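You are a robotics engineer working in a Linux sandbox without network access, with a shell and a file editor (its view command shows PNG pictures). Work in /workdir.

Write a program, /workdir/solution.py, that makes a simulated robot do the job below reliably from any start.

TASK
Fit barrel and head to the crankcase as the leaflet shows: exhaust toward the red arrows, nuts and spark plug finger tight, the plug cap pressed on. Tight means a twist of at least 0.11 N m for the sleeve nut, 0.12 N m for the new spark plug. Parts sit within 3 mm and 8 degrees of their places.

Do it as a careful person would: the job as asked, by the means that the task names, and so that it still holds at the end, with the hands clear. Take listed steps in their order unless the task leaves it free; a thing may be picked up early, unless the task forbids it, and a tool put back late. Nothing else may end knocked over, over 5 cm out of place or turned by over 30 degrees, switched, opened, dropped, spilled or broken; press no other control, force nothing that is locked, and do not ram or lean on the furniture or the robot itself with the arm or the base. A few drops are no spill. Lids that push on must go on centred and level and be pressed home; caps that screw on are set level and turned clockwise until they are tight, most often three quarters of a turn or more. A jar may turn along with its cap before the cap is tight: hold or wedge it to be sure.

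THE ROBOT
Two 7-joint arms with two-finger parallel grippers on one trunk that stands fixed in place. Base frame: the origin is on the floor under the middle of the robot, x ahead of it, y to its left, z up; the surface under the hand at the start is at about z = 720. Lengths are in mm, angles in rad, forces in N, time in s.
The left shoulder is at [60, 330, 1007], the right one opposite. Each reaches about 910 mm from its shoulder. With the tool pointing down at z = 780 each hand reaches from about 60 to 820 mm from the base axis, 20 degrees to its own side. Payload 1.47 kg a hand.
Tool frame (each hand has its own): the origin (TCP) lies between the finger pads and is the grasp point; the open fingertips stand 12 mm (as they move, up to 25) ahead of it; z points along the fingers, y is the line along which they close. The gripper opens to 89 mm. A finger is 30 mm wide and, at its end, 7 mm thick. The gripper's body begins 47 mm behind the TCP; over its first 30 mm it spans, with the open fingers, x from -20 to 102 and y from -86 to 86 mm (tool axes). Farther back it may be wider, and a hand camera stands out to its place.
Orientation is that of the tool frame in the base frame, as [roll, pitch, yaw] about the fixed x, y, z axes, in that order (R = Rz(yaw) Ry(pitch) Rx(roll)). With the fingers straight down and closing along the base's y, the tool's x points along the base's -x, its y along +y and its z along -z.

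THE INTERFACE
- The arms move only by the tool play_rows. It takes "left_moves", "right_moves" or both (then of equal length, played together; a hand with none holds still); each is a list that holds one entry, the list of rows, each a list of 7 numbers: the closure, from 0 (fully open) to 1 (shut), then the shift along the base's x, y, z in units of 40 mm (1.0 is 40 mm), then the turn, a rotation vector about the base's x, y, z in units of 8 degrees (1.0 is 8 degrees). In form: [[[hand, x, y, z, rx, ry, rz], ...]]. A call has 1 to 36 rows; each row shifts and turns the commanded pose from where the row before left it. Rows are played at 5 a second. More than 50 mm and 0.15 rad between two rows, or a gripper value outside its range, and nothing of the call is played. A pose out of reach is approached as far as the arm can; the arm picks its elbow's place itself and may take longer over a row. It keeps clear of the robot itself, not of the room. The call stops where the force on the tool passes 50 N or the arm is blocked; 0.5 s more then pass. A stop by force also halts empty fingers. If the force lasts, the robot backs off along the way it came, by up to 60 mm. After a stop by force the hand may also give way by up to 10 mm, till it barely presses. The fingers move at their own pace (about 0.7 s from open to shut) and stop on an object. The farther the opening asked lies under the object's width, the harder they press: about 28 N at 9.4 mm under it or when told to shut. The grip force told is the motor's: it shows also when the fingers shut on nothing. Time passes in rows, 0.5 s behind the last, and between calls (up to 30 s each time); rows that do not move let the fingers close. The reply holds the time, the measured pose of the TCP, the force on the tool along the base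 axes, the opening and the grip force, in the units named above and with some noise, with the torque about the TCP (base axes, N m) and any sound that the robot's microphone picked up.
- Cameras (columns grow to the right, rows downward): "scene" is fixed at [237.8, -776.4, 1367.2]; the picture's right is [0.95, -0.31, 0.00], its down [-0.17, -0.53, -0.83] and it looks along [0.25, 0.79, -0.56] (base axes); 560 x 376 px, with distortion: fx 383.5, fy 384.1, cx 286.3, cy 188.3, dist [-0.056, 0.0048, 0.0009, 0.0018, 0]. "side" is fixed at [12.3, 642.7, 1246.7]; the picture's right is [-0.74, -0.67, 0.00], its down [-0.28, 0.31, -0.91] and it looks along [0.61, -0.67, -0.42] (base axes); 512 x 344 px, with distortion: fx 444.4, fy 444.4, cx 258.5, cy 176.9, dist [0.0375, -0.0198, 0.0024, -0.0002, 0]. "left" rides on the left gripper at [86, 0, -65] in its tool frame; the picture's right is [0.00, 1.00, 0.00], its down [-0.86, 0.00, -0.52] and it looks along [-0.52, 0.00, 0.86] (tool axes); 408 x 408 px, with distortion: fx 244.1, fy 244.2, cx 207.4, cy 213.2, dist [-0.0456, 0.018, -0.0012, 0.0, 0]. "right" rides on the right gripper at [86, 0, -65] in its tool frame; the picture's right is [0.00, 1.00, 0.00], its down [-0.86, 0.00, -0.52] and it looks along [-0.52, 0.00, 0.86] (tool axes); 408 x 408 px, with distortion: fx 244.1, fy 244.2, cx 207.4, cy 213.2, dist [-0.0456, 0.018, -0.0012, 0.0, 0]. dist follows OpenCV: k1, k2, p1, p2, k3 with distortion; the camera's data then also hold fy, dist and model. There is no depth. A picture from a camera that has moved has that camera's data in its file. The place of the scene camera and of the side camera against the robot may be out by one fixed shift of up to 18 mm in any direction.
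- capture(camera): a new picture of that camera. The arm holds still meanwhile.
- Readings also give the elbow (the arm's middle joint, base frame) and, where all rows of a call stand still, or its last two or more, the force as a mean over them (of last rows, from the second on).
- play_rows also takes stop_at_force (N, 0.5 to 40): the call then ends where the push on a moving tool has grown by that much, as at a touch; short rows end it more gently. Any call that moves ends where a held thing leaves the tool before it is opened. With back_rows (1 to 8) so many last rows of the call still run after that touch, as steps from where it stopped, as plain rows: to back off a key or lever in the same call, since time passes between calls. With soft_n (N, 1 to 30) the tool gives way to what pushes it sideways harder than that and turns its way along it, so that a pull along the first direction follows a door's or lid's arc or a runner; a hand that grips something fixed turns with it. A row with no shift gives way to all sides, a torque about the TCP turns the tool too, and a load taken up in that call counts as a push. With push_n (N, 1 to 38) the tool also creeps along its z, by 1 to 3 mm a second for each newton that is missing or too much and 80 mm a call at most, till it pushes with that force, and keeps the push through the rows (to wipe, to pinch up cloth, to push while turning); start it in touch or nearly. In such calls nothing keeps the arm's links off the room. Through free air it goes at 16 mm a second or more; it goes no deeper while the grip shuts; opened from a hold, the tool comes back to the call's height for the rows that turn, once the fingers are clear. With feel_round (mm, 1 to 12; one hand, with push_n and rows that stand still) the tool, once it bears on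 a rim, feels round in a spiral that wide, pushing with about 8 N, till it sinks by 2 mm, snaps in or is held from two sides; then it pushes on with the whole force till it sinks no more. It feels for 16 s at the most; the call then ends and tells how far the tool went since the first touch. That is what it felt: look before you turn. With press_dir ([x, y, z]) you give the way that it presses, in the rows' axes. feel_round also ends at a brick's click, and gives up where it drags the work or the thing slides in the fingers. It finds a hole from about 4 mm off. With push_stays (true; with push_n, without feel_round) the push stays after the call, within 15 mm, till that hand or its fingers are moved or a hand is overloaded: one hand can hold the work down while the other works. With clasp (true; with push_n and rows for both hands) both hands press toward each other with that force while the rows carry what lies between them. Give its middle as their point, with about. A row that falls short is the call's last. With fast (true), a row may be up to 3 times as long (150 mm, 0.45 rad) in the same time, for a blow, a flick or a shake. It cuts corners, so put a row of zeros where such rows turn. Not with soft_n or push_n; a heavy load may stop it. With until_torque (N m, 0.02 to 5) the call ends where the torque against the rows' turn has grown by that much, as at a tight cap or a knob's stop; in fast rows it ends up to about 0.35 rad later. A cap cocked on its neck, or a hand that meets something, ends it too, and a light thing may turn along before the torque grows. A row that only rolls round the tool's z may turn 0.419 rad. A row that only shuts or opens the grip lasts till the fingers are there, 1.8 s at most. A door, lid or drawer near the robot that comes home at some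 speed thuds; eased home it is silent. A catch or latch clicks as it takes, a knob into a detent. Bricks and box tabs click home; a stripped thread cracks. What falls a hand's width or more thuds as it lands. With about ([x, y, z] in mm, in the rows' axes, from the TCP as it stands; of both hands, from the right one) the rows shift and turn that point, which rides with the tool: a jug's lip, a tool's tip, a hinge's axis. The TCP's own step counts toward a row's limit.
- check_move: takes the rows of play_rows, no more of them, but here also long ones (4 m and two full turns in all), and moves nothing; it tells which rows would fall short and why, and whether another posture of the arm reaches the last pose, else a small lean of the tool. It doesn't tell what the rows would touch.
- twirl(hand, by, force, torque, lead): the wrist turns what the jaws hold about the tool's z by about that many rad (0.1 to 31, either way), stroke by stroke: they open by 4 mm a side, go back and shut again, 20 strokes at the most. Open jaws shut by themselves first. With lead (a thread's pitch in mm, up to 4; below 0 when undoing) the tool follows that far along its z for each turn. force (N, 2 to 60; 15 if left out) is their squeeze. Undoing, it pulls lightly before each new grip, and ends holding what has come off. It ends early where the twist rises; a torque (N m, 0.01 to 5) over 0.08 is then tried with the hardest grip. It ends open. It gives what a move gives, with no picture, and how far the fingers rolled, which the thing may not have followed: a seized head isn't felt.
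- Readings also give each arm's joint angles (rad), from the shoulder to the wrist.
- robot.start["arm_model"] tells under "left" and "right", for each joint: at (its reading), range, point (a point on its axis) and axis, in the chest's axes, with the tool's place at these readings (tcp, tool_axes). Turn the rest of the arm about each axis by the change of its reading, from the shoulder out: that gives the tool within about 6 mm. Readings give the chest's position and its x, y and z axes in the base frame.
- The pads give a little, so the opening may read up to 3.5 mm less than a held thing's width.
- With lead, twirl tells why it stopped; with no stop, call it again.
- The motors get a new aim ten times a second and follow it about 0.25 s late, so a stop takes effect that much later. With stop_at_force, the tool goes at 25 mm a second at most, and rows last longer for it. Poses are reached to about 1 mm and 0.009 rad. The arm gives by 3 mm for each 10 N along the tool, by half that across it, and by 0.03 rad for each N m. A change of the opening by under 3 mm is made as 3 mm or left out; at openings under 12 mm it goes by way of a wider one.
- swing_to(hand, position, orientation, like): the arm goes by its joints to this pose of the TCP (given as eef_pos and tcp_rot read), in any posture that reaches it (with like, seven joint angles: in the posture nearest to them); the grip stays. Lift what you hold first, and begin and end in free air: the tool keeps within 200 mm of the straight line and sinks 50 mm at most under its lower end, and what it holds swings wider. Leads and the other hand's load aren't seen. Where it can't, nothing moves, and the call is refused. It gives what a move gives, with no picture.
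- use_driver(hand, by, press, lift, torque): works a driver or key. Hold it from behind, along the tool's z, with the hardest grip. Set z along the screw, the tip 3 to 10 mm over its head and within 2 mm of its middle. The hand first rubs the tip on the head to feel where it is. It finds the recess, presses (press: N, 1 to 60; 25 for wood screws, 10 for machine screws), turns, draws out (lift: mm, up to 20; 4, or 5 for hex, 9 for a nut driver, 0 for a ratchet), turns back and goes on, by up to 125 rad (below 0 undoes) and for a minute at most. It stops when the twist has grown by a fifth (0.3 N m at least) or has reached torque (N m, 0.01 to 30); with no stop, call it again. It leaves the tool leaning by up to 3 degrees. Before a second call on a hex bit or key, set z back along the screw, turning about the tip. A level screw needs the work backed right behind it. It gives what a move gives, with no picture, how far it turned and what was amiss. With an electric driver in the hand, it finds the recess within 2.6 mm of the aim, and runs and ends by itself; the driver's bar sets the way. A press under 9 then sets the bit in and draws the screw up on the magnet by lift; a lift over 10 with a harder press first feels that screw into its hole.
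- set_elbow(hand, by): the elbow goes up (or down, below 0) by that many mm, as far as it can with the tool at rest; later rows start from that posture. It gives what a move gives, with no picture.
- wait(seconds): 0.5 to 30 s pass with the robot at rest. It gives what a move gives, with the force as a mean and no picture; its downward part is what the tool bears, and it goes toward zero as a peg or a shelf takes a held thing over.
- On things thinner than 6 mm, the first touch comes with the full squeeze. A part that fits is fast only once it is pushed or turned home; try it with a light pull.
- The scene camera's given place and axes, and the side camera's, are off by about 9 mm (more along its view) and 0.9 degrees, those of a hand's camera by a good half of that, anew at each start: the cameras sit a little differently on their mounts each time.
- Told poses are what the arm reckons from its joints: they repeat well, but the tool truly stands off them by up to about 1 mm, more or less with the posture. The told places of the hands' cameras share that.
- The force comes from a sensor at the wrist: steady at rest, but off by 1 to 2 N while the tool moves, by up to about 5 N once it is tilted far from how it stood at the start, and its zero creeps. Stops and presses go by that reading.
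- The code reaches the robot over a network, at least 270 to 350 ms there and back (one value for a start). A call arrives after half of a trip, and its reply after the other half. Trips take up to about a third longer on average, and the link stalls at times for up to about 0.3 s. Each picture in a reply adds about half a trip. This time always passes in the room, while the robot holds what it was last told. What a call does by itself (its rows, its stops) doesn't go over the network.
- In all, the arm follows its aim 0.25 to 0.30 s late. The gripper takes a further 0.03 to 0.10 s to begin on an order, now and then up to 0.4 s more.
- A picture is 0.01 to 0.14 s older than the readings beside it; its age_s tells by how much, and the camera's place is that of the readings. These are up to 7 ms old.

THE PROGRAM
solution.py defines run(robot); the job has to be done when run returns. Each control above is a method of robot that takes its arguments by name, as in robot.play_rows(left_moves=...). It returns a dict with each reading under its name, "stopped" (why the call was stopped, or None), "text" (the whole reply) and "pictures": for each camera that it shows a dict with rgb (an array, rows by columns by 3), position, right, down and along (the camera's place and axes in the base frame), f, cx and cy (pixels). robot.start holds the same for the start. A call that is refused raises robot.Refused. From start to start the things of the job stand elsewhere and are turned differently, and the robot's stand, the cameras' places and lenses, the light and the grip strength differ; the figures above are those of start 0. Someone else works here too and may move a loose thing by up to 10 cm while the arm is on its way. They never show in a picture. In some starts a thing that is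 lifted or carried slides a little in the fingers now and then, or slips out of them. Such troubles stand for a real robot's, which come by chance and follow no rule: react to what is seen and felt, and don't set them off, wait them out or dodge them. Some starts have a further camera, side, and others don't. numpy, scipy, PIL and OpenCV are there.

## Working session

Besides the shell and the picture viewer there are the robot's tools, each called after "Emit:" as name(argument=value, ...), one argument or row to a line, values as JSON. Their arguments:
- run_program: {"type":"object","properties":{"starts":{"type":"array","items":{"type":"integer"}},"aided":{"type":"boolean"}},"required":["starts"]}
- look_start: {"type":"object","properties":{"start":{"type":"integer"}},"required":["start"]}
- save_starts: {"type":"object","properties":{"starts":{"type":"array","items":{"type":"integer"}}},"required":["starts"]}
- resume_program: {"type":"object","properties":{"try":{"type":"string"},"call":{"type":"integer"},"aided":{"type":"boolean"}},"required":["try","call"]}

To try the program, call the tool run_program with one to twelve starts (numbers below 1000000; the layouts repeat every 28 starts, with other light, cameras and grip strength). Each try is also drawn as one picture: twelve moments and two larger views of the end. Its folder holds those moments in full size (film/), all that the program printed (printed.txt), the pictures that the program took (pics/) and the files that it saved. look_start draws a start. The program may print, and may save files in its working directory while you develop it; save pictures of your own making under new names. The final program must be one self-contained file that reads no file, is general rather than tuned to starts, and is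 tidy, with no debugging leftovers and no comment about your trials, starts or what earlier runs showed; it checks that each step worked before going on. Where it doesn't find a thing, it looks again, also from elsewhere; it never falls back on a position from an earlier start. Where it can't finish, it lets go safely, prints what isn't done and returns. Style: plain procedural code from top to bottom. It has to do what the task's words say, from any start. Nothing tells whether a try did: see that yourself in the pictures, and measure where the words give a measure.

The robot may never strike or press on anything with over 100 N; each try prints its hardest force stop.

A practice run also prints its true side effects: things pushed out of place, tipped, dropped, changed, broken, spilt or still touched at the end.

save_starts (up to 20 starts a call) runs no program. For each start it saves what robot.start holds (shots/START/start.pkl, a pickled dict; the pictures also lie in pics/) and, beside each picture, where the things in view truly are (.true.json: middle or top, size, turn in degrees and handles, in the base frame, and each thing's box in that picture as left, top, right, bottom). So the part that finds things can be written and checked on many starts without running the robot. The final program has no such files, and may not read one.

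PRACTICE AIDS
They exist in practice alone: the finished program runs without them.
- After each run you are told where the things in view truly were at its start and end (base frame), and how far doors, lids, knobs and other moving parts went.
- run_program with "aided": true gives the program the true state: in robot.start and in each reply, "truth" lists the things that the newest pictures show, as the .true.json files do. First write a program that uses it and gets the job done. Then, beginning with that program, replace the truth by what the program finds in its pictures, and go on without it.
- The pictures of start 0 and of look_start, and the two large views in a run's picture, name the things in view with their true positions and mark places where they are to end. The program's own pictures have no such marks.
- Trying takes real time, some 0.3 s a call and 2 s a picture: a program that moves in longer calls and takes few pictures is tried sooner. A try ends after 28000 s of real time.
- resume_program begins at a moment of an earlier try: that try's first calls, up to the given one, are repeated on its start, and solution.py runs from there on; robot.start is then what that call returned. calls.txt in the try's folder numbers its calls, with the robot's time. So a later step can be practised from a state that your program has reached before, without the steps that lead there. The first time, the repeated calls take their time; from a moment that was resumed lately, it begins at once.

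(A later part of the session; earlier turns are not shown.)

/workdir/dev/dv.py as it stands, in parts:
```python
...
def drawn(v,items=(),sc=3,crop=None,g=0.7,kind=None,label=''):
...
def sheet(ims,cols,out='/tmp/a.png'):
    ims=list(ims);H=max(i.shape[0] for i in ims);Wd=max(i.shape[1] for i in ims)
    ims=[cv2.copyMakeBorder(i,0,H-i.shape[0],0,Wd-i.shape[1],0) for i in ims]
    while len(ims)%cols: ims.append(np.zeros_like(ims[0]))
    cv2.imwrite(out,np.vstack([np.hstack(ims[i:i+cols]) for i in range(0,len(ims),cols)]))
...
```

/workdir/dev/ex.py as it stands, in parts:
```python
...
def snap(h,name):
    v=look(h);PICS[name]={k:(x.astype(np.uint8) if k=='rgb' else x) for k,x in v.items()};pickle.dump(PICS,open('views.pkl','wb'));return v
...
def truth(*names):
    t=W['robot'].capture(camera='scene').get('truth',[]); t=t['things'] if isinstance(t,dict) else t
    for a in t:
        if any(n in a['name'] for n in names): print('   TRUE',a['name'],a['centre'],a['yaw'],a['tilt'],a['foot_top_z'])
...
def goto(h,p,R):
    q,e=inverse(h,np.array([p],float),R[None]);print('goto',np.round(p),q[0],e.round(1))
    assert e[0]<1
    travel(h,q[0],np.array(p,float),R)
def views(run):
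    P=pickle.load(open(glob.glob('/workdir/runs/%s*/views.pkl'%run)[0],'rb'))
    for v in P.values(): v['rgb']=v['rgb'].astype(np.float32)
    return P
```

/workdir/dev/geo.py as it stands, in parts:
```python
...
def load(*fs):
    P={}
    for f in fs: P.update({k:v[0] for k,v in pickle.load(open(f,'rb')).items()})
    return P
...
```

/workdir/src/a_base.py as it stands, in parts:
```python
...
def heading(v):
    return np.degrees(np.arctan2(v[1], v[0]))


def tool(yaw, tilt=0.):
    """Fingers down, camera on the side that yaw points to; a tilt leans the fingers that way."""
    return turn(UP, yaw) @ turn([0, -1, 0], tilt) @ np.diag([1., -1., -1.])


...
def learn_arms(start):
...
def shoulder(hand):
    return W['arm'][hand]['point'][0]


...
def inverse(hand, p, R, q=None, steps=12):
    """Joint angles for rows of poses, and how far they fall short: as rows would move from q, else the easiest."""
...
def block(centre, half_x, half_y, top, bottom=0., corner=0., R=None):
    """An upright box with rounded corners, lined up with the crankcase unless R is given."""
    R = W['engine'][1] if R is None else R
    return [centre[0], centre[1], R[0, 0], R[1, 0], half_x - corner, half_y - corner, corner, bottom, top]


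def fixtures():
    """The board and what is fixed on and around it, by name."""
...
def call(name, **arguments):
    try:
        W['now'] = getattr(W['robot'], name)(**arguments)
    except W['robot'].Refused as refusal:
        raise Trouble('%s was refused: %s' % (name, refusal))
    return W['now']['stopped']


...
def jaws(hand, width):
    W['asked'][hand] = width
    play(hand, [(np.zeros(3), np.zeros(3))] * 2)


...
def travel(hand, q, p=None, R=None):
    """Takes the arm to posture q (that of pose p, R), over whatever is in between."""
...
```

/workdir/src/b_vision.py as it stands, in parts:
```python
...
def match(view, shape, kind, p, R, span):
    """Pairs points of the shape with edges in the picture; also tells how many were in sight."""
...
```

View /tmp/a.png

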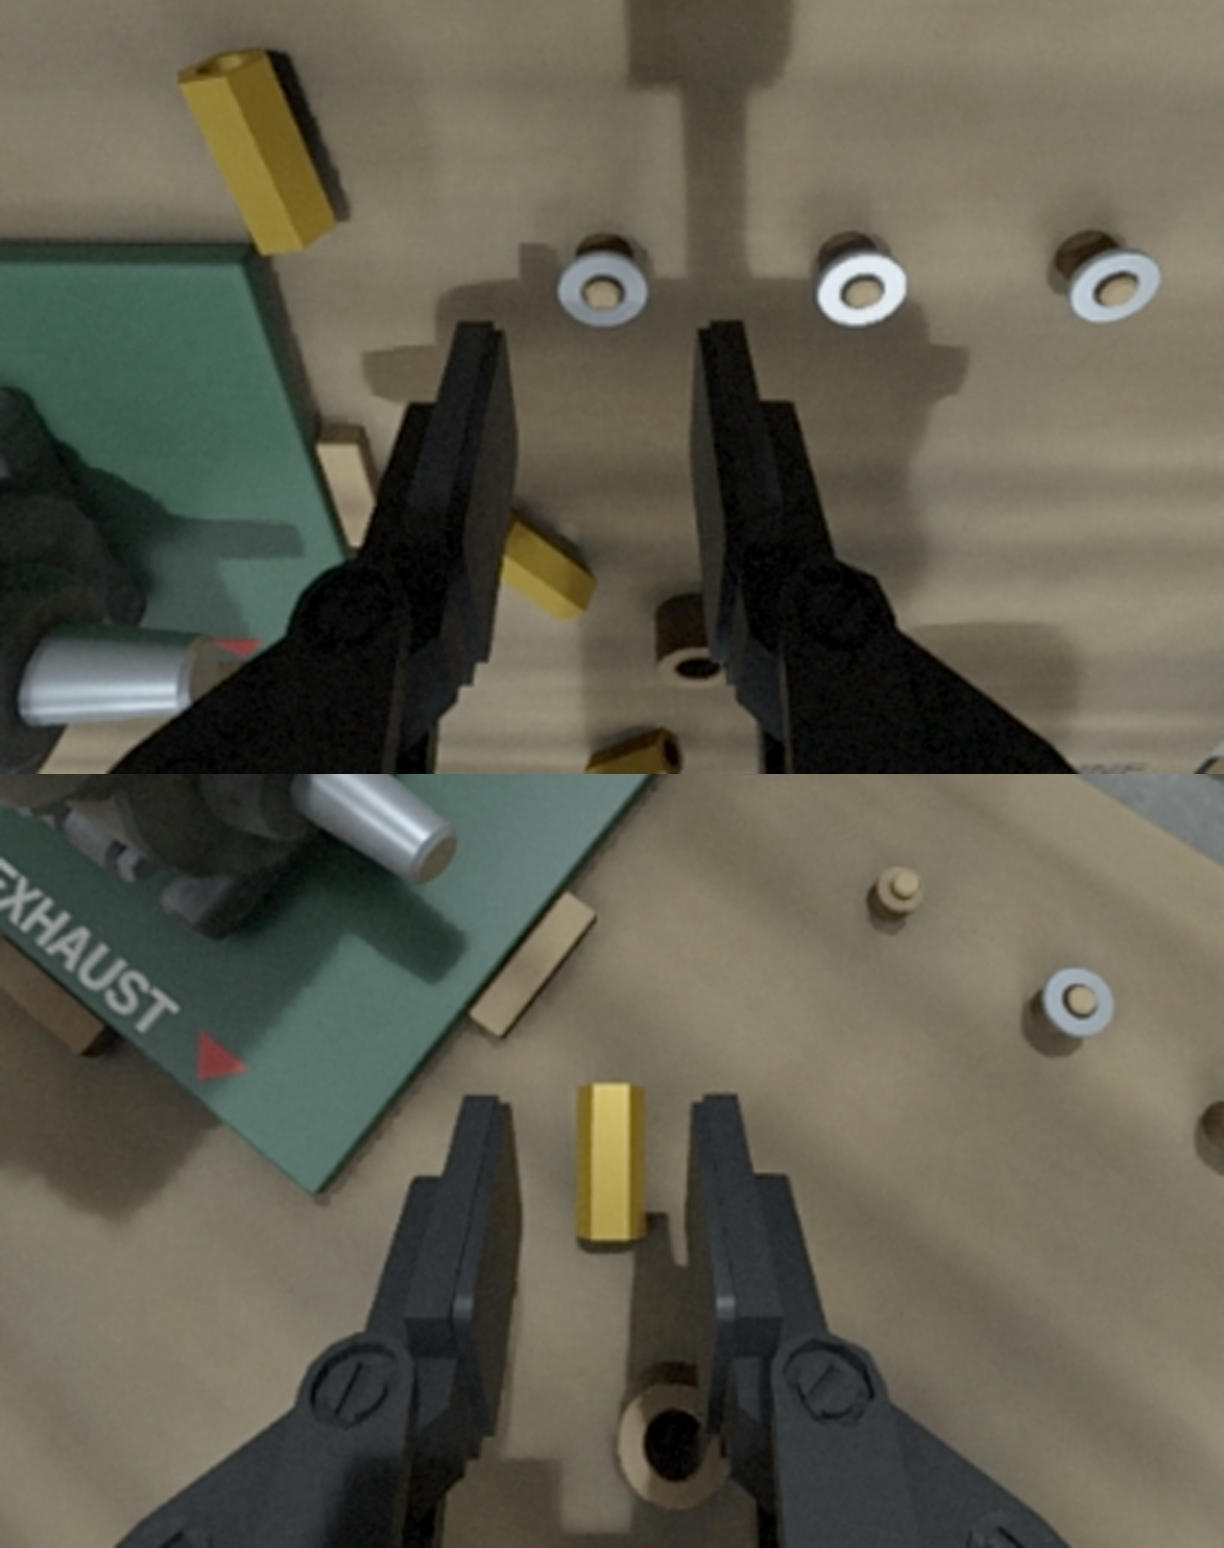

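View /workdir/start0/pics/000_scene.png

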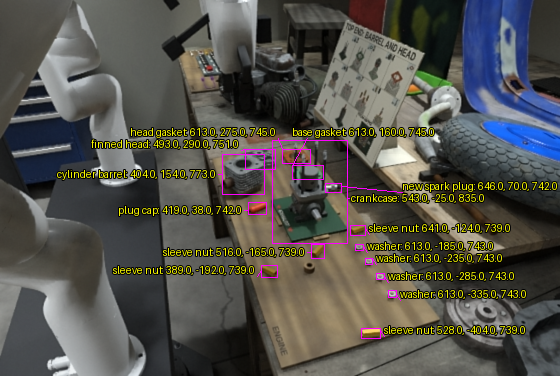

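```bash
cd /workdir; grep -i crankcase truth.txt | head -30; python - <<'E'
import pickle,json
s=pickle.load(open('/workdir/shots/0/start.pkl','rb'));print(s.keys())
print(open('/workdir/shots/0/pics/000_scene.true.json').read()[:900])
E
head -30 truth.txt
```

```text
    crankcase [543.0, -25.0, 835.0] [180.0, 150.0, 206.0] -90.0 0 [732.0, 938.0]
    crankcase [493.0, 25.0, 835.0] [180.0, 150.0, 206.0] -90.0 0 [732.0, 938.0]
    crankcase [693.0, -25.0, 835.0] [180.0, 150.0, 206.0] -90.0 0 [732.0, 938.0]
    crankcase [543.0, 75.0, 835.0] [180.0, 150.0, 206.0] -90.0 0 [732.0, 938.0]
    crankcase [493.0, 25.0, 835.0] [180.0, 150.0, 206.0] -90.0 0 [732.0, 938.0]
    crankcase [493.0, 25.0, 835.0] [180.0, 150.0, 206.0] -90.0 0 [732.0, 938.0]
    crankcase [493.0, -75.0, 835.0] [180.0, 150.0, 206.0] -90.0 0 [732.0, 938.0]
    crankcase [593.0, -25.0, 835.0] [180.0, 150.0, 206.0] -90.0 0 [732.0, 938.0]
    crankcase [643.0, -25.0, 835.0] [180.0, 150.0, 206.0] -90.0 0 [732.0, 938.0]
    crankcase [493.0, 25.0, 835.0] [180.0, 150.0, 206.0] -90.0 0 [732.0, 938.0]
    crankcase [593.0, -75.0, 835.0] [180.0, 150.0, 206.0] -90.0 0 [732.0, 938.0]
    crankcase [543.0, 75.0, 835.0] [180.0, 150.0, 206.0] -90.0 0 [732.0, 938.0]
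    crankcase [493.0, 25.0, 835.0] [180.0, 150.0, 206.0] -90.0 0 [732.0, 938.0]
    crankcase [643.0, -25.0, 835.0] [180.0, 150.0, 206.0] -90.0 0 [732.0, 938.0]
    crankcase [593.0, -25.0, 835.0] [180.0, 150.0, 206.0] -90.0 0 [732.0, 938.0]
    crankcase [493.0, 25.0, 835.0] [180.0, 150.0, 206.0] -90.0 0 [732.0, 938.0]
    crankcase [643.0, -75.0, 835.0] [180.0, 150.0, 206.0] -90.0 0 [732.0, 938.0]
    crankcase [493.0, 25.0, 835.0] [180.0, 150.0, 206.0] -90.0 0 [732.0, 938.0]
    crankcase [593.0, -75.0, 835.0] [180.0, 150.0, 206.0] -90.0 0 [732.0, 938.0]
    crankcase [493.0, -75.0, 835.0] [180.0, 150.0, 206.0] -90.0 0 [732.0, 938.0]
    crankcase [543.0, -25.0, 835.0] [180.0, 150.0, 206.0] -90.0 0 [732.0, 938.0]
    crankcase [493.0, 25.0, 835.0] [180.0, 150.0, 206.0] -90.0 0 [732.0, 938.0]
    crankcase [593.0, 25.0, 835.0] [180.0, 150.0, 206.0] -90.0 0 [732.0, 938.0]
    crankcase [593.0, -175.0, 835.0] [180.0, 150.0, 206.0] -90.0 0 [732.0, 938.0]
dict_keys(['stopped', 'text', 'clock', 'left_eef_pos', 'left_tcp_rot', 'left_contact_force', 'left_wrist_torque', 'left_gripper_width', 'left_grip_force', 'left_joint angles', 'left_elbow', 'right_eef_pos', 'right_tcp_rot', 'right_contact_force', 'right_wrist_torque', 'right_gripper_width', 'right_grip_force', 'right_joint angles', 'right_elbow', 'chest position', 'chest axes', 'pictures', 'arm_model'])
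{"time_s": 0.0, "things": [{"name": "base gasket", "centre": [613.0, 160.0, 745.0], "size": [80.0, 80.0, 2.0], "yaw": -90.0, "tilt": 0, "foot_top_z": [744.0, 745.0], "box": [292, 165, 323, 179]}, {"name": "cylinder barrel", "centre": [404.0, 154.0, 773.0], "size": [90.0, 115.0, 83.0], "yaw": -66.0, "tilt": 0, "foot_top_z": [732.0, 815.0], "box": [222, 154, 264, 194]}, {"name": "head gasket", "centre": [613.0, 275.0, 745.0], "size": [76.0, 76.0, 2.0], "yaw": -90.0, "tilt": 0, "foot_top_z": [744.0, 745.0], "box": [282, 149, 310, 163]}, {"name": "finned head", "centre": [493.0, 290.0, 751.0], "size": [90.0, 90.0, 38.0], "yaw": -90.0, "tilt": 0, "foot_top_z": [732.0, 770.0], "box": [245, 149, 275, 169]}, {"name": "washer", "centre": [613.0, -185.0, 743.0], "size": [17.0, 17.0, 2.0], "yaw": -90.0, "tilt": 0, "foot_top_z": [742.0, 744.0], "box": [355, 244, 363, 250]}, {"name": "washer", "centr
== 0 ['scene', 'right', 'left', 'side'] [370.1, 128.9, 1166.8] [350.7, -173.9, 1141.6] [-0.1, -0.1, 1006.9] [(376, 560, 3), (408, 408, 3), (408, 408, 3), (344, 512, 3)] 244.1
    base gasket [613.0, 160.0, 745.0] [80.0, 80.0, 2.0] -90.0 0 [744.0, 745.0]
    cylinder barrel [404.0, 154.0, 773.0] [90.0, 115.0, 83.0] -66.0 0 [732.0, 815.0]
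    head gasket [613.0, 275.0, 745.0] [76.0, 76.0, 2.0] -90.0 0 [744.0, 745.0]
    finned head [493.0, 290.0, 751.0] [90.0, 90.0, 38.0] -90.0 0 [732.0, 770.0]
    washer [613.0, -185.0, 743.0] [17.0, 17.0, 2.0] -90.0 0 [742.0, 744.0]
    washer [613.0, -235.0, 743.0] [17.0, 17.0, 2.0] -90.0 0 [742.0, 744.0]
    washer [613.0, -285.0, 743.0] [17.0, 17.0, 2.0] -90.0 0 [742.0, 744.0]
    washer [613.0, -335.0, 743.0] [17.0, 17.0, 2.0] -90.0 0 [742.0, 744.0]
    sleeve nut [389.0, -192.0, 739.0] [14.0, 16.0, 34.0] -153.0 90 [732.0, 746.0]
    sleeve nut [516.0, -165.0, 739.0] [14.0, 16.0, 34.0] -55.0 90 [732.0, 746.0]
    sleeve nut [528.0, -404.0, 739.0] [14.0, 16.0, 34.0] 65.0 90 [732.0, 746.0]
    sleeve nut [641.0, -124.0, 739.0] [14.0, 16.0, 34.0] -85.0 90 [732.0, 746.0]
    new spark plug [646.0, 70.0, 742.0] [21.0, 24.0, 67.0] 164.0 90 [732.0, 753.0]
    plug cap [419.0, 38.0, 742.0] [20.0, 20.0, 52.0] -164.0 90 [732.0, 752.0]
    crankcase [543.0, -25.0, 835.0] [180.0, 150.0, 206.0] -90.0 0 [732.0, 938.0]
== 1 ['scene', 'right', 'left', 'side'] [377.1, 483.7, 1140.2] [384.4, 75.6, 1061.5] [-0.1, -0.0, 1006.9] [(376, 560, 3), (408, 408, 3), (408, 408, 3), (344, 512, 3)] 244.1
    base gasket [463.0, 510.0, 745.0] [80.0, 80.0, 2.0] -90.0 0 [744.0, 745.0]
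    cylinder barrel [311.0, 635.0, 773.0] [90.0, 115.0, 83.0] 177.0 0 [732.0, 815.0]
    head gasket [463.0, 625.0, 745.0] [76.0, 76.0, 2.0] -90.0 0 [744.0, 745.0]
    finned head [243.0, 342.0, 751.0] [90.0, 90.0, 38.0] 12.0 0 [732.0, 770.0]
    washer [463.0, 165.0, 743.0] [17.0, 17.0, 2.0] -90.0 0 [742.0, 744.0]
    washer [463.0, 115.0, 743.0] [17.0, 17.0, 2.0] -90.0 0 [742.0, 744.0]
    washer [463.0, 65.0, 743.0] [17.0, 17.0, 2.0] -90.0 0 [742.0, 744.0]
    washer [463.0, 15.0, 743.0] [17.0, 17.0, 2.0] -90.0 0 [742.0, 744.0]
    sleeve nut [246.0, 9.0, 739.0] [14.0, 16.0, 34.0] 25.0 90 [732.0, 746.0]
    sleeve nut [546.0, 304.0, 737.0] [14.0, 16.0, 34.0] 2.0 180 [720.0, 754.0]
    sleeve nut [386.0, -9.0, 739.0] [14.0, 16.0, 34.0] 12.0 90 [732.0, 746.0]
    sleeve nut [433.0, 169.0, 739.0] [14.0, 16.0, 34.0] -2.0 90 [732.0, 746.0]
    new spark plug [536.0, 71.0, 735.0] [21.0, 24.0, 67.0] -8.0 74 [714.0, 756.0]
```

```bash
cd /workdir; cat > dev/lay.py <<'E'
import re,ast
def layouts():
    L={};k=None
    for l in open('/workdir/truth.txt'):
        if l.startswith('=='): k=int(l.split()[1]);L[k]=[]
        else:
            m=re.match(r'\s+([a-z ]+) (\[.*?\]) (\[.*?\]) (\S+) (\S+) (\[.*\])',l)
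            L[k].append(dict(name=m[1],c=ast.literal_eval(m[2]),yaw=float(m[4]),tilt=float(m[5]),z=ast.literal_eval(m[6])))
    return L
if __name__=='__main__':
    for k,T in layouts().items():
        cc=[t for t in T if t['name']=='crankcase'][0]['c']
        print(k,'CC(%d,%d)'%tuple(cc[:2]),' '.join('%s(%d,%d%s)'%({'cylinder barrel':'B','finned head':'H','sleeve nut':'n','new spark plug':'P','plug cap':'C'}[t['name']],t['c'][0]-cc[0],t['c'][1]-cc[1],'' if (t['tilt'] in(0,90) and t['z'][0]>731) else ',t%d z%d'%(t['tilt'],t['c'][2])) for t in T if t['name'] in('cylinder barrel','finned head','sleeve nut','new spark plug','plug cap')))
E
python dev/lay.py
cat > solution.py <<'E'
exec(open('/workdir/dev/ex.py').read())
def run(robot):
    W['robot']=robot;W['dice']=np.random.default_rng(0);W['now']=dict(robot.start);learn_arms(robot.start)
    t=robot.start['truth'];t=t['things'] if isinstance(t,dict) else t
    c=[a['centre'] for a in t if a['name']=='crankcase'][0]
    W['engine']=(np.array([c[0],c[1],0.]),np.eye(3));W['fixtures']=fixtures();W['blocks']={'stack':block(at(0,0,0),45,45,940,800,16)}
    W['load']={h:np.zeros((0,4)) for h in HANDS};W['asked']={h:OPEN for h in HANDS}
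    W['home']={h:inverse(h,np.array([shoulder(h)*[1,1.3,1]+[260,0,90]]),tool(0)[None])[0][0] for h in HANDS}
    for h in HANDS: travel(h,W['home'][h])
    for h in HANDS:
        rad=heading(at(0,0,0)-shoulder(h))
        for k,dy in enumerate((-120,-60,0,60,120)):
            R=tool(rad+dy);p=at(0,0,985)+R@[20,0,0]
            try: goto(h,p,R)
            except Exception as e: print('fail',e);continue
            snap(h,'%s c%d'%(h,k))
        s=1 if h=='left' else -1
        try:
            goto(h,at(-20,s*300,900),tool(0))
            for w in (88.8,60,30,10): jaws(h,w);call('wait',seconds=.5);snap(h,'%s f%d'%(h,w))
        except Exception as e: print('fail',e)
        jaws(h,OPEN);travel(h,W['home'][h])
E
```

```text
0 CC(543,-25) B(-139,179) H(-50,315) n(-154,-167) n(-27,-140) n(-15,-379) n(98,-99) P(103,95) C(-124,63)Traceback (most recent call last):
  File "/workdir/dev/lay.py", line 12, in <module>
    cc=[t for t in T if t['name']=='crankcase'][0]['c']
       ~~~~~~~~~~~~~~~~~~~~~~~~~~~~~~~~~~~~~~~~^^^
IndexError: list index out of range
```

Emit:
run_program(
  starts=[0,1,3,4,6,11],
  aided=true,
)

```text
start 0: the program ran to its end; ended at 77 s after 53 calls; force stops 0; side effects: none; picture: runs/015_start0/film.png
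truly, at the start (base frame, mm): base gasket middle [613.0, 160.0, 745.0], turned -90.0 degrees; cylinder barrel middle [404.0, 154.0, 773.0], turned -66.0 degrees; head gasket middle [613.0, 275.0, 745.0], turned -90.0 degrees; finned head middle [493.0, 290.0, 751.0], turned -90.0 degrees; washer middle [613.0, -185.0, 743.0], turned -90.0 degrees; washer middle [613.0, -235.0, 743.0], turned -90.0 degrees; washer middle [613.0, -285.0, 743.0], turned -90.0 degrees; washer middle [613.0, -335.0, 743.0], turned -90.0 degrees; sleeve nut middle [389.0, -192.0, 739.0], turned -153.0 degrees; sleeve nut middle [516.0, -165.0, 739.0], turned -55.0 degrees; sleeve nut middle [528.0, -404.0, 739.0], turned 65.0 degrees; sleeve nut middle [641.0, -124.0, 739.0], turned -85.0 degrees; new spark plug middle [646.0, 70.0, 742.0], turned 164.0 degrees; plug cap middle [419.0, 38.0, 742.0], turned -164.0 degrees; crankcase middle [543.0, -25.0, 835.0], turned -90.0 degrees
truly, at the end (base frame, mm): base gasket middle [613.0, 160.0, 745.0], turned -90.0 degrees; cylinder barrel middle [404.0, 154.0, 773.0], turned -66.0 degrees; head gasket middle [613.0, 275.0, 745.0], turned -90.0 degrees; finned head middle [493.0, 290.0, 751.0], turned -90.0 degrees; washer middle [613.0, -185.0, 743.0], turned -90.0 degrees; washer middle [613.0, -235.0, 743.0], turned -90.0 degrees; washer middle [613.0, -285.0, 743.0], turned -90.0 degrees; washer middle [613.0, -335.0, 743.0], turned -90.0 degrees; sleeve nut middle [389.0, -192.0, 739.0], turned -153.0 degrees; sleeve nut middle [516.0, -165.0, 739.0], turned -55.0 degrees; sleeve nut middle [528.0, -404.0, 739.0], turned 65.0 degrees; sleeve nut middle [641.0, -124.0, 739.0], turned -85.0 degrees; new spark plug middle [646.0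, 70.0, 742.0], turned 164.0 degrees; plug cap middle [419.0, 38.0, 742.0], turned -164.0 degrees; spark plug middle [691.0, 501.0, 926.0], turned -90.0 degrees
goto [525. -33. 985.] [ 0.87  0.41 -0.27  1.46  0.11  1.28 -2.13] [0.]
goto [541. -45. 985.] [ 0.85  0.5  -0.26  1.34  0.13  1.33 -1.09] [0.]
goto [559. -37. 985.] [ 0.82  0.54 -0.26  1.27  0.14  1.35 -0.08] [0.]
goto [561. -17. 985.] [ 0.8   0.5  -0.27  1.34  0.13  1.33  0.94] [0.]
goto [545.  -5. 985.] [ 0.83  0.42 -0.29  1.46  0.12  1.29  1.99] [0.]
goto [523. 275. 900.] [ 0.41  0.07 -0.3   2.16  0.03  0.91  0.1 ] [0.]
goto [544. -45. 985.] [ 0.78  0.31 -0.29  1.61  0.09  1.24  2.  ] [0.]
goto [561. -34. 985.] [ 0.76  0.39 -0.28  1.5   0.11  1.27  0.95] [0.]
goto [560. -14. 985.] [ 0.78  0.42 -0.27  1.45  0.12  1.29 -0.07] [0.]
goto [542.  -5. 985.] [ 0.81  0.38 -0.27  1.5   0.11  1.27 -1.08] [0.]
goto [525. -16. 985.] [ 0.83  0.31 -0.28  1.6   0.09  1.24 -2.12] [0.]
goto [ 523. -325.  900.] [ 0.31  0.06 -0.3   2.17  0.02  0.91 -0.01] [0.]

start 1: the program crashed; ended at 0 s after 0 calls; force stops 0; side effects: none; picture: runs/015_start1/film.png
truly, at the start (base frame, mm): base gasket middle [463.0, 510.0, 745.0], turned -90.0 degrees; cylinder barrel middle [311.0, 635.0, 773.0], turned 177.0 degrees; head gasket middle [463.0, 625.0, 745.0], turned -90.0 degrees; finned head middle [243.0, 342.0, 751.0], turned 12.0 degrees; washer middle [463.0, 165.0, 743.0], turned -90.0 degrees; washer middle [463.0, 115.0, 743.0], turned -90.0 degrees; washer middle [463.0, 65.0, 743.0], turned -90.0 degrees; washer middle [463.0, 15.0, 743.0], turned -90.0 degrees; sleeve nut middle [246.0, 9.0, 739.0], turned 25.0 degrees; sleeve nut middle [546.0, 304.0, 737.0], turned 2.0 degrees; sleeve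 nut middle [386.0, -9.0, 739.0], turned 12.0 degrees; sleeve nut middle [433.0, 169.0, 739.0], turned -2.0 degrees; new spark plug middle [536.0, 71.0, 735.0], turned -8.0 degrees; plug cap middle [297.0, 6.0, 742.0], turned 74.0 degrees; leaflet middle [642.0, 515.0, 995.0], turned -90.0 degrees; hammer middle [686.0, 123.0, 861.0], turned -93.0 degrees
truly, at the end (base frame, mm): base gasket middle [463.0, 510.0, 745.0], turned -90.0 degrees; cylinder barrel middle [311.0, 635.0, 773.0], turned 177.0 degrees; head gasket middle [463.0, 625.0, 745.0], turned -90.0 degrees; finned head middle [243.0, 342.0, 751.0], turned 12.0 degrees; washer middle [463.0, 165.0, 743.0], turned -90.0 degrees; washer middle [463.0, 115.0, 743.0], turned -90.0 degrees; washer middle [463.0, 65.0, 743.0], turned -90.0 degrees; washer middle [463.0, 15.0, 743.0], turned -90.0 degrees; sleeve nut middle [246.0, 9.0, 739.0], turned 25.0 degrees; sleeve nut middle [546.0, 304.0, 737.0], turned 2.0 degrees; sleeve nut middle [386.0, -9.0, 739.0], turned 12.0 degrees; sleeve nut middle [433.0, 169.0, 739.0], turned -2.0 degrees; new spark plug middle [536.0, 71.0, 735.0], turned -8.0 degrees; plug cap middle [297.0, 6.0, 742.0], turned 74.0 degrees; leaflet middle [642.0, 515.0, 995.0], turned -90.0 degrees; hammer middle [686.0, 123.0, 861.0], turned -93.0 degrees
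Traceback (most recent call last):
  File "solution.py", line 5, in run
    c=[a['centre'] for a in t if a['name']=='crankcase'][0]
      ~~~~~~~~~~~~~~~~~~~~~~~~~~~~~~~~~~~~~~~~~~~~~~~~~~^^^
IndexError: list index out of range

start 3: the program ran to its end; ended at 51 s after 32 calls; force stops 0; side effects: none; picture: runs/015_start3/film.png
truly, at the start (base frame, mm): base gasket middle [763.0, 160.0, 745.0], turned -90.0 degrees; cylinder barrel middle [626.0, 155.0, 773.0], turned -90.0 degrees; head gasket middle [763.0, 275.0, 745.0], turned -90.0 degrees; finned head middle [659.0, 329.0, 751.0], turned 90.0 degrees; washer middle [763.0, -185.0, 743.0], turned -90.0 degrees; washer middle [763.0, -235.0, 743.0], turned -90.0 degrees; washer middle [763.0, -285.0, 743.0], turned -90.0 degrees; washer middle [763.0, -335.0, 743.0], turned -90.0 degrees; sleeve nut middle [857.0, -29.0, 727.0], turned 7.0 degrees; sleeve nut middle [747.0, -404.0, 739.0], turned -53.0 degrees; sleeve nut middle [654.0, -340.0, 739.0], turned -132.0 degrees; sleeve nut middle [562.0, -235.0, 739.0], turned -6.0 degrees; new spark plug middle [556.0, 8.0, 742.0], turned -123.0 degrees; plug cap middle [634.0, -156.0, 742.0], turned -61.0 degrees; crankcase middle [693.0, -25.0, 835.0], turned -90.0 degrees; engine board middle [663.0, -25.0, 734.0], turned -90.0 degrees
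truly, at the end (base frame, mm): base gasket middle [763.0, 160.0, 745.0], turned -90.0 degrees; cylinder barrel middle [626.0, 155.0, 773.0], turned -90.0 degrees; head gasket middle [763.0, 275.0, 745.0], turned -90.0 degrees; finned head middle [659.0, 329.0, 751.0], turned 90.0 degrees; sleeve nut middle [857.0, -29.0, 727.0], turned 7.0 degrees; sleeve nut middle [747.0, -404.0, 739.0], turned -53.0 degrees; sleeve nut middle [654.0, -340.0, 739.0], turned -132.0 degrees; sleeve nut middle [562.0, -235.0, 739.0], turned -6.0 degrees; new spark plug middle [556.0, 8.0, 742.0], turned -123.0 degrees; plug cap middle [634.0, -156.0, 742.0], turned -61.0 degrees
goto [676. -35. 985.] [ 0.57  1.06 -0.15  0.39  0.14  1.65 -2.1 ] [22.3]
fail 
goto [693. -45. 985.] [ 0.56  1.08 -0.15  0.37  0.14  1.61 -1.05] [36.7]
fail 
goto [710. -35. 985.] [ 0.54  1.09 -0.15  0.37  0.14  1.59 -0.03] [43.8]
fail 
goto [710. -15. 985.] [ 0.52  1.08 -0.16  0.37  0.14  1.61  1.  ] [36.7]
fail 
goto [693.  -5. 985.] [ 0.52  1.06 -0.16  0.39  0.14  1.65  2.04] [22.3]
fail 
goto [673. 275. 900.] [ 0.28  0.56 -0.25  1.48  0.15  1.12  0.  ] [0.]
goto [692. -45. 985.] [ 0.46  1.05 -0.17  0.4   0.14  1.69  2.04] [5.9]
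fail 
goto [710. -36. 985.] [ 0.46  1.06 -0.16  0.39  0.14  1.65  0.99] [20.2]
fail 
goto [711. -16. 985.] [ 0.48  1.07 -0.16  0.38  0.14  1.63 -0.03] [27.2]
fail 
goto [694.  -5. 985.] [ 0.5   1.06 -0.15  0.39  0.14  1.65 -1.05] [20.2]
fail 
goto [676. -14. 985.] [ 0.51  1.05 -0.16  0.4   0.14  1.69 -2.1 ] [5.9]
fail 
goto [ 673. -325.  900.] [ 0.2   0.56 -0.26  1.49  0.15  1.11 -0.08] [0.]

start 4: the program crashed; ended at 0 s after 0 calls; force stops 0; side effects: none; picture: runs/015_start4/film.png
truly, at the start (base frame, mm): base gasket middle [763.0, 210.0, 745.0], turned -90.0 degrees; cylinder barrel middle [553.0, 158.0, 773.0], turned 4.0 degrees; head gasket middle [763.0, 325.0, 745.0], turned -90.0 degrees; finned head middle [601.0, 364.0, 751.0], turned -16.0 degrees; washer middle [763.0, -185.0, 743.0], turned -90.0 degrees; washer middle [763.0, -235.0, 743.0], turned -90.0 degrees; washer middle [763.0, -285.0, 743.0], turned -90.0 degrees; sleeve nut middle [575.0, -314.0, 739.0], turned -31.0 degrees; sleeve nut middle [571.0, -140.0, 739.0], turned 20.0 degrees; sleeve nut middle [838.0, -187.0, 734.0], turned 0.0 degrees; sleeve nut middle [667.0, -129.0, 739.0], turned 146.0 degrees; new spark plug middle [558.0, 35.0, 742.0], turned -153.0 degrees; plug cap middle [690.0, -250.0, 742.0], turned 59.0 degrees; clutch cover middle [656.0, -667.0, 740.0], turned -90.0 degrees
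truly, at the end (base frame, mm): base gasket middle [763.0, 210.0, 745.0], turned -90.0 degrees; cylinder barrel middle [553.0, 158.0, 773.0], turned 4.0 degrees; head gasket middle [763.0, 325.0, 745.0], turned -90.0 degrees; finned head middle [601.0, 364.0, 751.0], turned -16.0 degrees; washer middle [763.0, -185.0, 743.0], turned -90.0 degrees; washer middle [763.0, -235.0, 743.0], turned -90.0 degrees; washer middle [763.0, -285.0, 743.0], turned -90.0 degrees; sleeve nut middle [575.0, -314.0, 739.0], turned -31.0 degrees; sleeve nut middle [571.0, -140.0, 739.0], turned 20.0 degrees; sleeve nut middle [838.0, -187.0, 734.0], turned 0.0 degrees; sleeve nut middle [667.0, -129.0, 739.0], turned 146.0 degrees; new spark plug middle [558.0, 35.0, 742.0], turned -153.0 degrees; plug cap middle [690.0, -250.0, 742.0], turned 59.0 degrees; clutch cover middle [656.0, -667.0, 740.0], turned -90.0 degrees
Traceback (most recent call last):
  File "solution.py", line 5, in run
    c=[a['centre'] for a in t if a['name']=='crankcase'][0]
      ~~~~~~~~~~~~~~~~~~~~~~~~~~~~~~~~~~~~~~~~~~~~~~~~~~^^^
IndexError: list index out of range

start 6: the program ran to its end; ended at 80 s after 53 calls; force stops 0; side effects: none; picture: runs/015_start6/film.png
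truly, at the start (base frame, mm): base gasket middle [563.0, 210.0, 745.0], turned -90.0 degrees; cylinder barrel middle [372.0, 201.0, 773.0], turned 113.0 degrees; head gasket middle [563.0, 325.0, 745.0], turned -90.0 degrees; finned head middle [381.0, 382.0, 751.0], turned 73.0 degrees; washer middle [563.0, -135.0, 743.0], turned -90.0 degrees; washer middle [563.0, -185.0, 743.0], turned -90.0 degrees; washer middle [563.0, -235.0, 743.0], turned -90.0 degrees; washer middle [563.0, -285.0, 743.0], turned -90.0 degrees; sleeve nut middle [432.0, -294.0, 739.0], turned 164.0 degrees; sleeve nut middle [338.0, -203.0, 739.0], turned -154.0 degrees; sleeve nut middle [348.0, -45.0, 739.0], turned 91.0 degrees; sleeve nut middle [368.0, -97.0, 739.0], turned 103.0 degrees; new spark plug middle [453.0, -328.0, 742.0], turned 49.0 degrees; plug cap middle [550.0, -363.0, 742.0], turned -91.0 degrees; crankcase middle [493.0, 25.0, 835.0], turned -90.0 degrees; leaflet middle [726.0, 217.0, 995.0], turned -91.0 degrees
truly, at the end (base frame, mm): base gasket middle [563.0, 210.0, 745.0], turned -90.0 degrees; cylinder barrel middle [372.0, 201.0, 773.0], turned 113.0 degrees; head gasket middle [563.0, 325.0, 745.0], turned -90.0 degrees; finned head middle [381.0, 382.0, 751.0], turned 73.0 degrees; washer middle [563.0, -135.0, 743.0], turned -90.0 degrees; washer middle [563.0, -185.0, 743.0], turned -90.0 degrees; washer middle [563.0, -235.0, 743.0], turned -90.0 degrees; washer middle [563.0, -285.0, 743.0], turned -90.0 degrees; sleeve nut middle [432.0, -294.0, 739.0], turned 164.0 degrees; sleeve nut middle [338.0, -203.0, 739.0], turned -154.0 degrees; sleeve nut middle [348.0, -45.0, 739.0], turned 91.0 degrees; sleeve nut middle [368.0, -97.0, 739.0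], turned 103.0 degrees; new spark plug middle [453.0, -328.0, 742.0], turned 49.0 degrees; plug cap middle [550.0, -363.0, 742.0], turned -91.0 degrees; spark plug middle [641.0, 551.0, 926.0], turned -90.0 degrees
goto [475.  17. 985.] [ 0.92  0.16 -0.29  1.8   0.05  1.19 -2.1 ] [0.]
goto [491.   5. 985.] [ 0.9   0.23 -0.29  1.71  0.07  1.21 -1.06] [0.]
goto [509.  13. 985.] [ 0.87  0.27 -0.29  1.66  0.08  1.22 -0.05] [0.]
goto [511.  33. 985.] [ 0.84  0.23 -0.29  1.71  0.07  1.21  0.97] [0.]
goto [495.  45. 985.] [ 0.86  0.16 -0.3   1.8   0.05  1.19  2.02] [0.]
goto [473. 325. 900.] [ 0.31 -0.11 -0.3   2.36 -0.04  0.89  0.04] [0.]
goto [496.   5. 985.] [ 0.91  0.27 -0.3   1.66  0.08  1.22  2.01] [0.]
goto [512.  18. 985.] [ 0.89  0.34 -0.29  1.56  0.1   1.25  0.95] [0.]
goto [508.  38. 985.] [ 0.91  0.38 -0.28  1.51  0.11  1.27 -0.07] [0.]
goto [490.  45. 985.] [ 0.95  0.34 -0.28  1.56  0.1   1.25 -1.08] [0.]
goto [474.  32. 985.] [ 0.96  0.27 -0.28  1.66  0.08  1.22 -2.12] [0.]
goto [ 473. -275.  900.] [ 0.43 -0.09 -0.3   2.34 -0.04  0.89  0.16] [0.]

start 11: the program ran to its end; ended at 76 s after 47 calls; force stops 0; side effects: none; picture: runs/015_start11/film.png
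truly, at the start (base frame, mm): base gasket middle [713.0, 160.0, 745.0], turned -90.0 degrees; cylinder barrel middle [565.0, 153.0, 773.0], turned -108.0 degrees; head gasket middle [713.0, 275.0, 745.0], turned -90.0 degrees; finned head middle [550.0, 327.0, 751.0], turned 121.0 degrees; washer middle [713.0, -185.0, 743.0], turned -90.0 degrees; washer middle [713.0, -235.0, 743.0], turned -90.0 degrees; washer middle [713.0, -285.0, 743.0], turned -90.0 degrees; washer middle [713.0, -335.0, 743.0], turned -90.0 degrees; sleeve nut middle [506.0, -211.0, 739.0], turned -131.0 degrees; sleeve nut middle [716.0, -373.0, 739.0], turned 179.0 degrees; sleeve nut middle [572.0, -147.0, 739.0], turned 3.0 degrees; sleeve nut middle [611.0, -181.0, 739.0], turned -35.0 degrees; new spark plug middle [539.0, -37.0, 744.0], turned -131.0 degrees; plug cap middle [614.0, -351.0, 742.0], turned -140.0 degrees; crankcase middle [643.0, -25.0, 835.0], turned -90.0 degrees; engine board middle [613.0, -25.0, 734.0], turned -90.0 degrees
truly, at the end (base frame, mm): base gasket middle [713.0, 160.0, 745.0], turned -90.0 degrees; cylinder barrel middle [565.0, 153.0, 773.0], turned -108.0 degrees; head gasket middle [713.0, 275.0, 745.0], turned -90.0 degrees; finned head middle [550.0, 327.0, 751.0], turned 121.0 degrees; sleeve nut middle [506.0, -211.0, 739.0], turned -131.0 degrees; sleeve nut middle [716.0, -373.0, 739.0], turned 179.0 degrees; sleeve nut middle [572.0, -147.0, 739.0], turned 3.0 degrees; sleeve nut middle [611.0, -181.0, 739.0], turned -35.0 degrees; new spark plug middle [539.0, -37.0, 744.0], turned -131.0 degrees; plug cap middle [614.0, -351.0, 742.0], turned -140.0 degrees
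goto [625. -35. 985.] [ 0.67  0.84 -0.23  0.77  0.17  1.54 -2.13] [0.]
goto [643. -45. 985.] [ 0.61  1.05 -0.16  0.4   0.14  1.69 -1.05] [5.6]
fail 
goto [660. -35. 985.] [ 0.58  1.05 -0.16  0.4   0.14  1.67 -0.03] [12.6]
fail 
goto [661. -15. 985.] [ 0.56  1.05 -0.16  0.4   0.14  1.69  0.99] [5.7]
fail 
goto [643.  -5. 985.] [ 0.62  0.84 -0.24  0.77  0.18  1.54  2.  ] [0.]
goto [623. 275. 900.] [ 0.33  0.39 -0.27  1.74  0.12  1.03  0.02] [0.]
goto [642. -45. 985.] [ 0.61  0.68 -0.26  1.05  0.16  1.43  1.99] [0.]
goto [660. -36. 985.] [ 0.57  0.8  -0.24  0.84  0.17  1.52  0.95] [0.]
goto [661. -16. 985.] [ 0.57  0.89 -0.23  0.68  0.18  1.58 -0.06] [0.]
goto [644.  -5. 985.] [ 0.62  0.8  -0.23  0.84  0.17  1.52 -1.09] [0.]
goto [626. -14. 985.] [ 0.65  0.68 -0.24  1.05  0.15  1.43 -2.14] [0.]
goto [ 623. -325.  900.] [ 0.25  0.38 -0.27  1.75  0.12  1.02 -0.07] [0.]
```

```bash
cd /workdir; python - <<'E'
s=open('dev/lay.py').read()
s=s.replace("cc=[t for t in T if t['name']=='crankcase'][0]['c']","cc=centre(T)").replace("if __name__","def centre(T):\n    for n,d in (('crankcase',(0,0)),('base gasket',(70,185)),('head gasket',(70,300))):\n        for t in T:\n            if t['name']==n: return [t['c'][0]-d[0],t['c'][1]-d[1]]\nif __name__")
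open('dev/lay.py','w').write(s)
E
python dev/lay.py | head -28
cat > /tmp/t.py <<'E'
exec(open('/workdir/dev/ex.py').read())
P=views('015_start6')
sheet([drawn(P[k],sc=1.5) for k in ('left c0','left c2','left c3','right c1','right f88','right f60')],3)
E
python /tmp/t.py
```

```text
0 CC(543,-25) B(-139,179) H(-50,315) n(-154,-167) n(-27,-140) n(-15,-379) n(98,-99) P(103,95) C(-124,63)
1 CC(393,325) B(-82,310) H(-150,17) n(-147,-316) n(153,-21,t180 z737) n(-7,-334) n(40,-156) P(143,-254,t74 z735) C(-96,-319)
2 CC(493,25) B(-67,180) H(-97,300) n(-27,-155) n(115,-36) n(-72,-304) n(-33,-354) P(-103,-98) C(-140,-229)
3 CC(693,-25) B(-67,180) H(-34,354) n(164,-4,t90 z727) n(54,-379) n(-39,-315) n(-131,-210) P(-137,33) C(-59,-131)
4 CC(693,25) B(-140,133) H(-92,339) n(-118,-339) n(-122,-165) n(145,-212,t117 z734) n(-26,-154) P(-135,10) C(-3,-275)
5 CC(543,75) B(-133,176) H(-130,347) n(-78,-222) n(128,-25) n(121,-228) n(-114,-13) P(32,-140) C(15,-360)
6 CC(493,25) B(-121,176) H(-112,357) n(-61,-319) n(-155,-228) n(-145,-70) n(-125,-122) P(-40,-353) C(57,-388)
7 CC(693,25) B(-67,180) H(-79,361) n(-22,-237) n(-129,71) n(-155,-101) n(-109,-315) P(37,-355) C(-125,-254)
8 CC(493,25) B(-67,180) H(-109,354) n(-130,-138) n(8,-267) n(-163,-182) n(-28,-266) P(-45,-376) C(3,-186)
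9 CC(493,-75) B(-97,186) H(-50,315) n(-112,-99) n(147,1,t90 z727) n(-42,-349) n(-111,-219) P(-156,-289) C(-112,-156)
10 CC(593,-25) B(-67,180) H(-113,317) n(141,57,t126 z736) n(98,-3) n(-117,-337) n(-70,-318) P(-144,-226) C(-129,-117)
11 CC(643,-25) B(-78,178) H(-93,352) n(-137,-186) n(73,-348) n(-71,-122) n(-32,-156) P(-104,-12,t106 z744) C(-29,-326)
12 CC(493,25) B(-93,177) H(-134,310) n(-112,22) n(-58,-283) n(-138,-159) n(-111,-327) P(-100,-272) C(105,-19)
13 CC(593,-75) B(-56,228) H(-124,361) n(109,-207) n(-101,-157) n(-159,-14) n(119,-99) P(-55,-353) C(-7,-116)
14 CC(543,75) B(-135,190) H(-32,347) n(9,-271) n(-59,-226) n(153,-106,t90 z727) n(98,-353) P(68,-401,t90 z731) C(22,-344)
15 CC(693,25) B(-86,212) H(-31,365) n(40,-125) n(130,-218) n(70,-382) n(48,-345) P(-141,12) C(-102,-161)
16 CC(493,25) B(-67,180) H(-70,343) n(112,-136) n(-37,-325) n(4,-383) n(146,-255,t64 z734) P(-154,-76) C(-101,-63)
17 CC(643,-25) B(-98,172) H(-81,317) n(-128,-249) n(-11,-112) n(-55,-353) n(40,-348) P(77,-353) C(-17,-377)
18 CC(593,-25) B(-110,181) H(-50,315) n(-142,-272) n(55,118) n(-46,-376) n(124,-228) P(-95,-214) C(-55,-133)
19 CC(493,25) B(-94,189) H(-57,357) n(-95,-298) n(-34,-218) n(114,-131) n(-105,-173) P(-132,-214) C(-17,-345)
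20 CC(643,-75) B(-67,180) H(-132,321) n(105,-90) n(-59,-302) n(-158,-155) n(42,-387) P(-122,-230) C(-29,-268)
21 CC(493,25) B(-67,180) H(-110,370) n(98,-376) n(-130,-332) n(-130,-144) n(142,-68,t126 z736) P(-129,82) C(-159,28)
22 CC(593,-75) B(-67,180) H(-41,295) n(-65,-262) n(-146,92) n(101,-222) n(-93,-301) P(-163,-42) C(-100,-341)
23 CC(493,-75) B(-112,186) H(-44,362) n(126,-279) n(103,7) n(-100,-347) n(-114,-150) P(116,49) C(130,-173)
24 CC(543,-25) B(-118,180) H(-109,345) n(-60,-154) n(-104,-105) n(129,3) n(-83,-363) P(-33,-282) C(-159,-69)
25 CC(493,25) B(-61,227) H(-61,362) n(-1,127) n(59,-399,t90 z727) n(-130,-84) n(-104,-309) P(-157,-15) C(21,-195)
26 CC(593,25) B(-83,175) H(-119,345) n(-39,-202) n(110,52) n(-22,-254) n(-102,-320) P(-102,-268) C(-52,-141)
27 CC(593,-175) B(-127,188) H(-54,368) n(97,-123) n(-59,-375) n(25,-139) n(54,-359) P(-20,-151) C(-22,-209)
```

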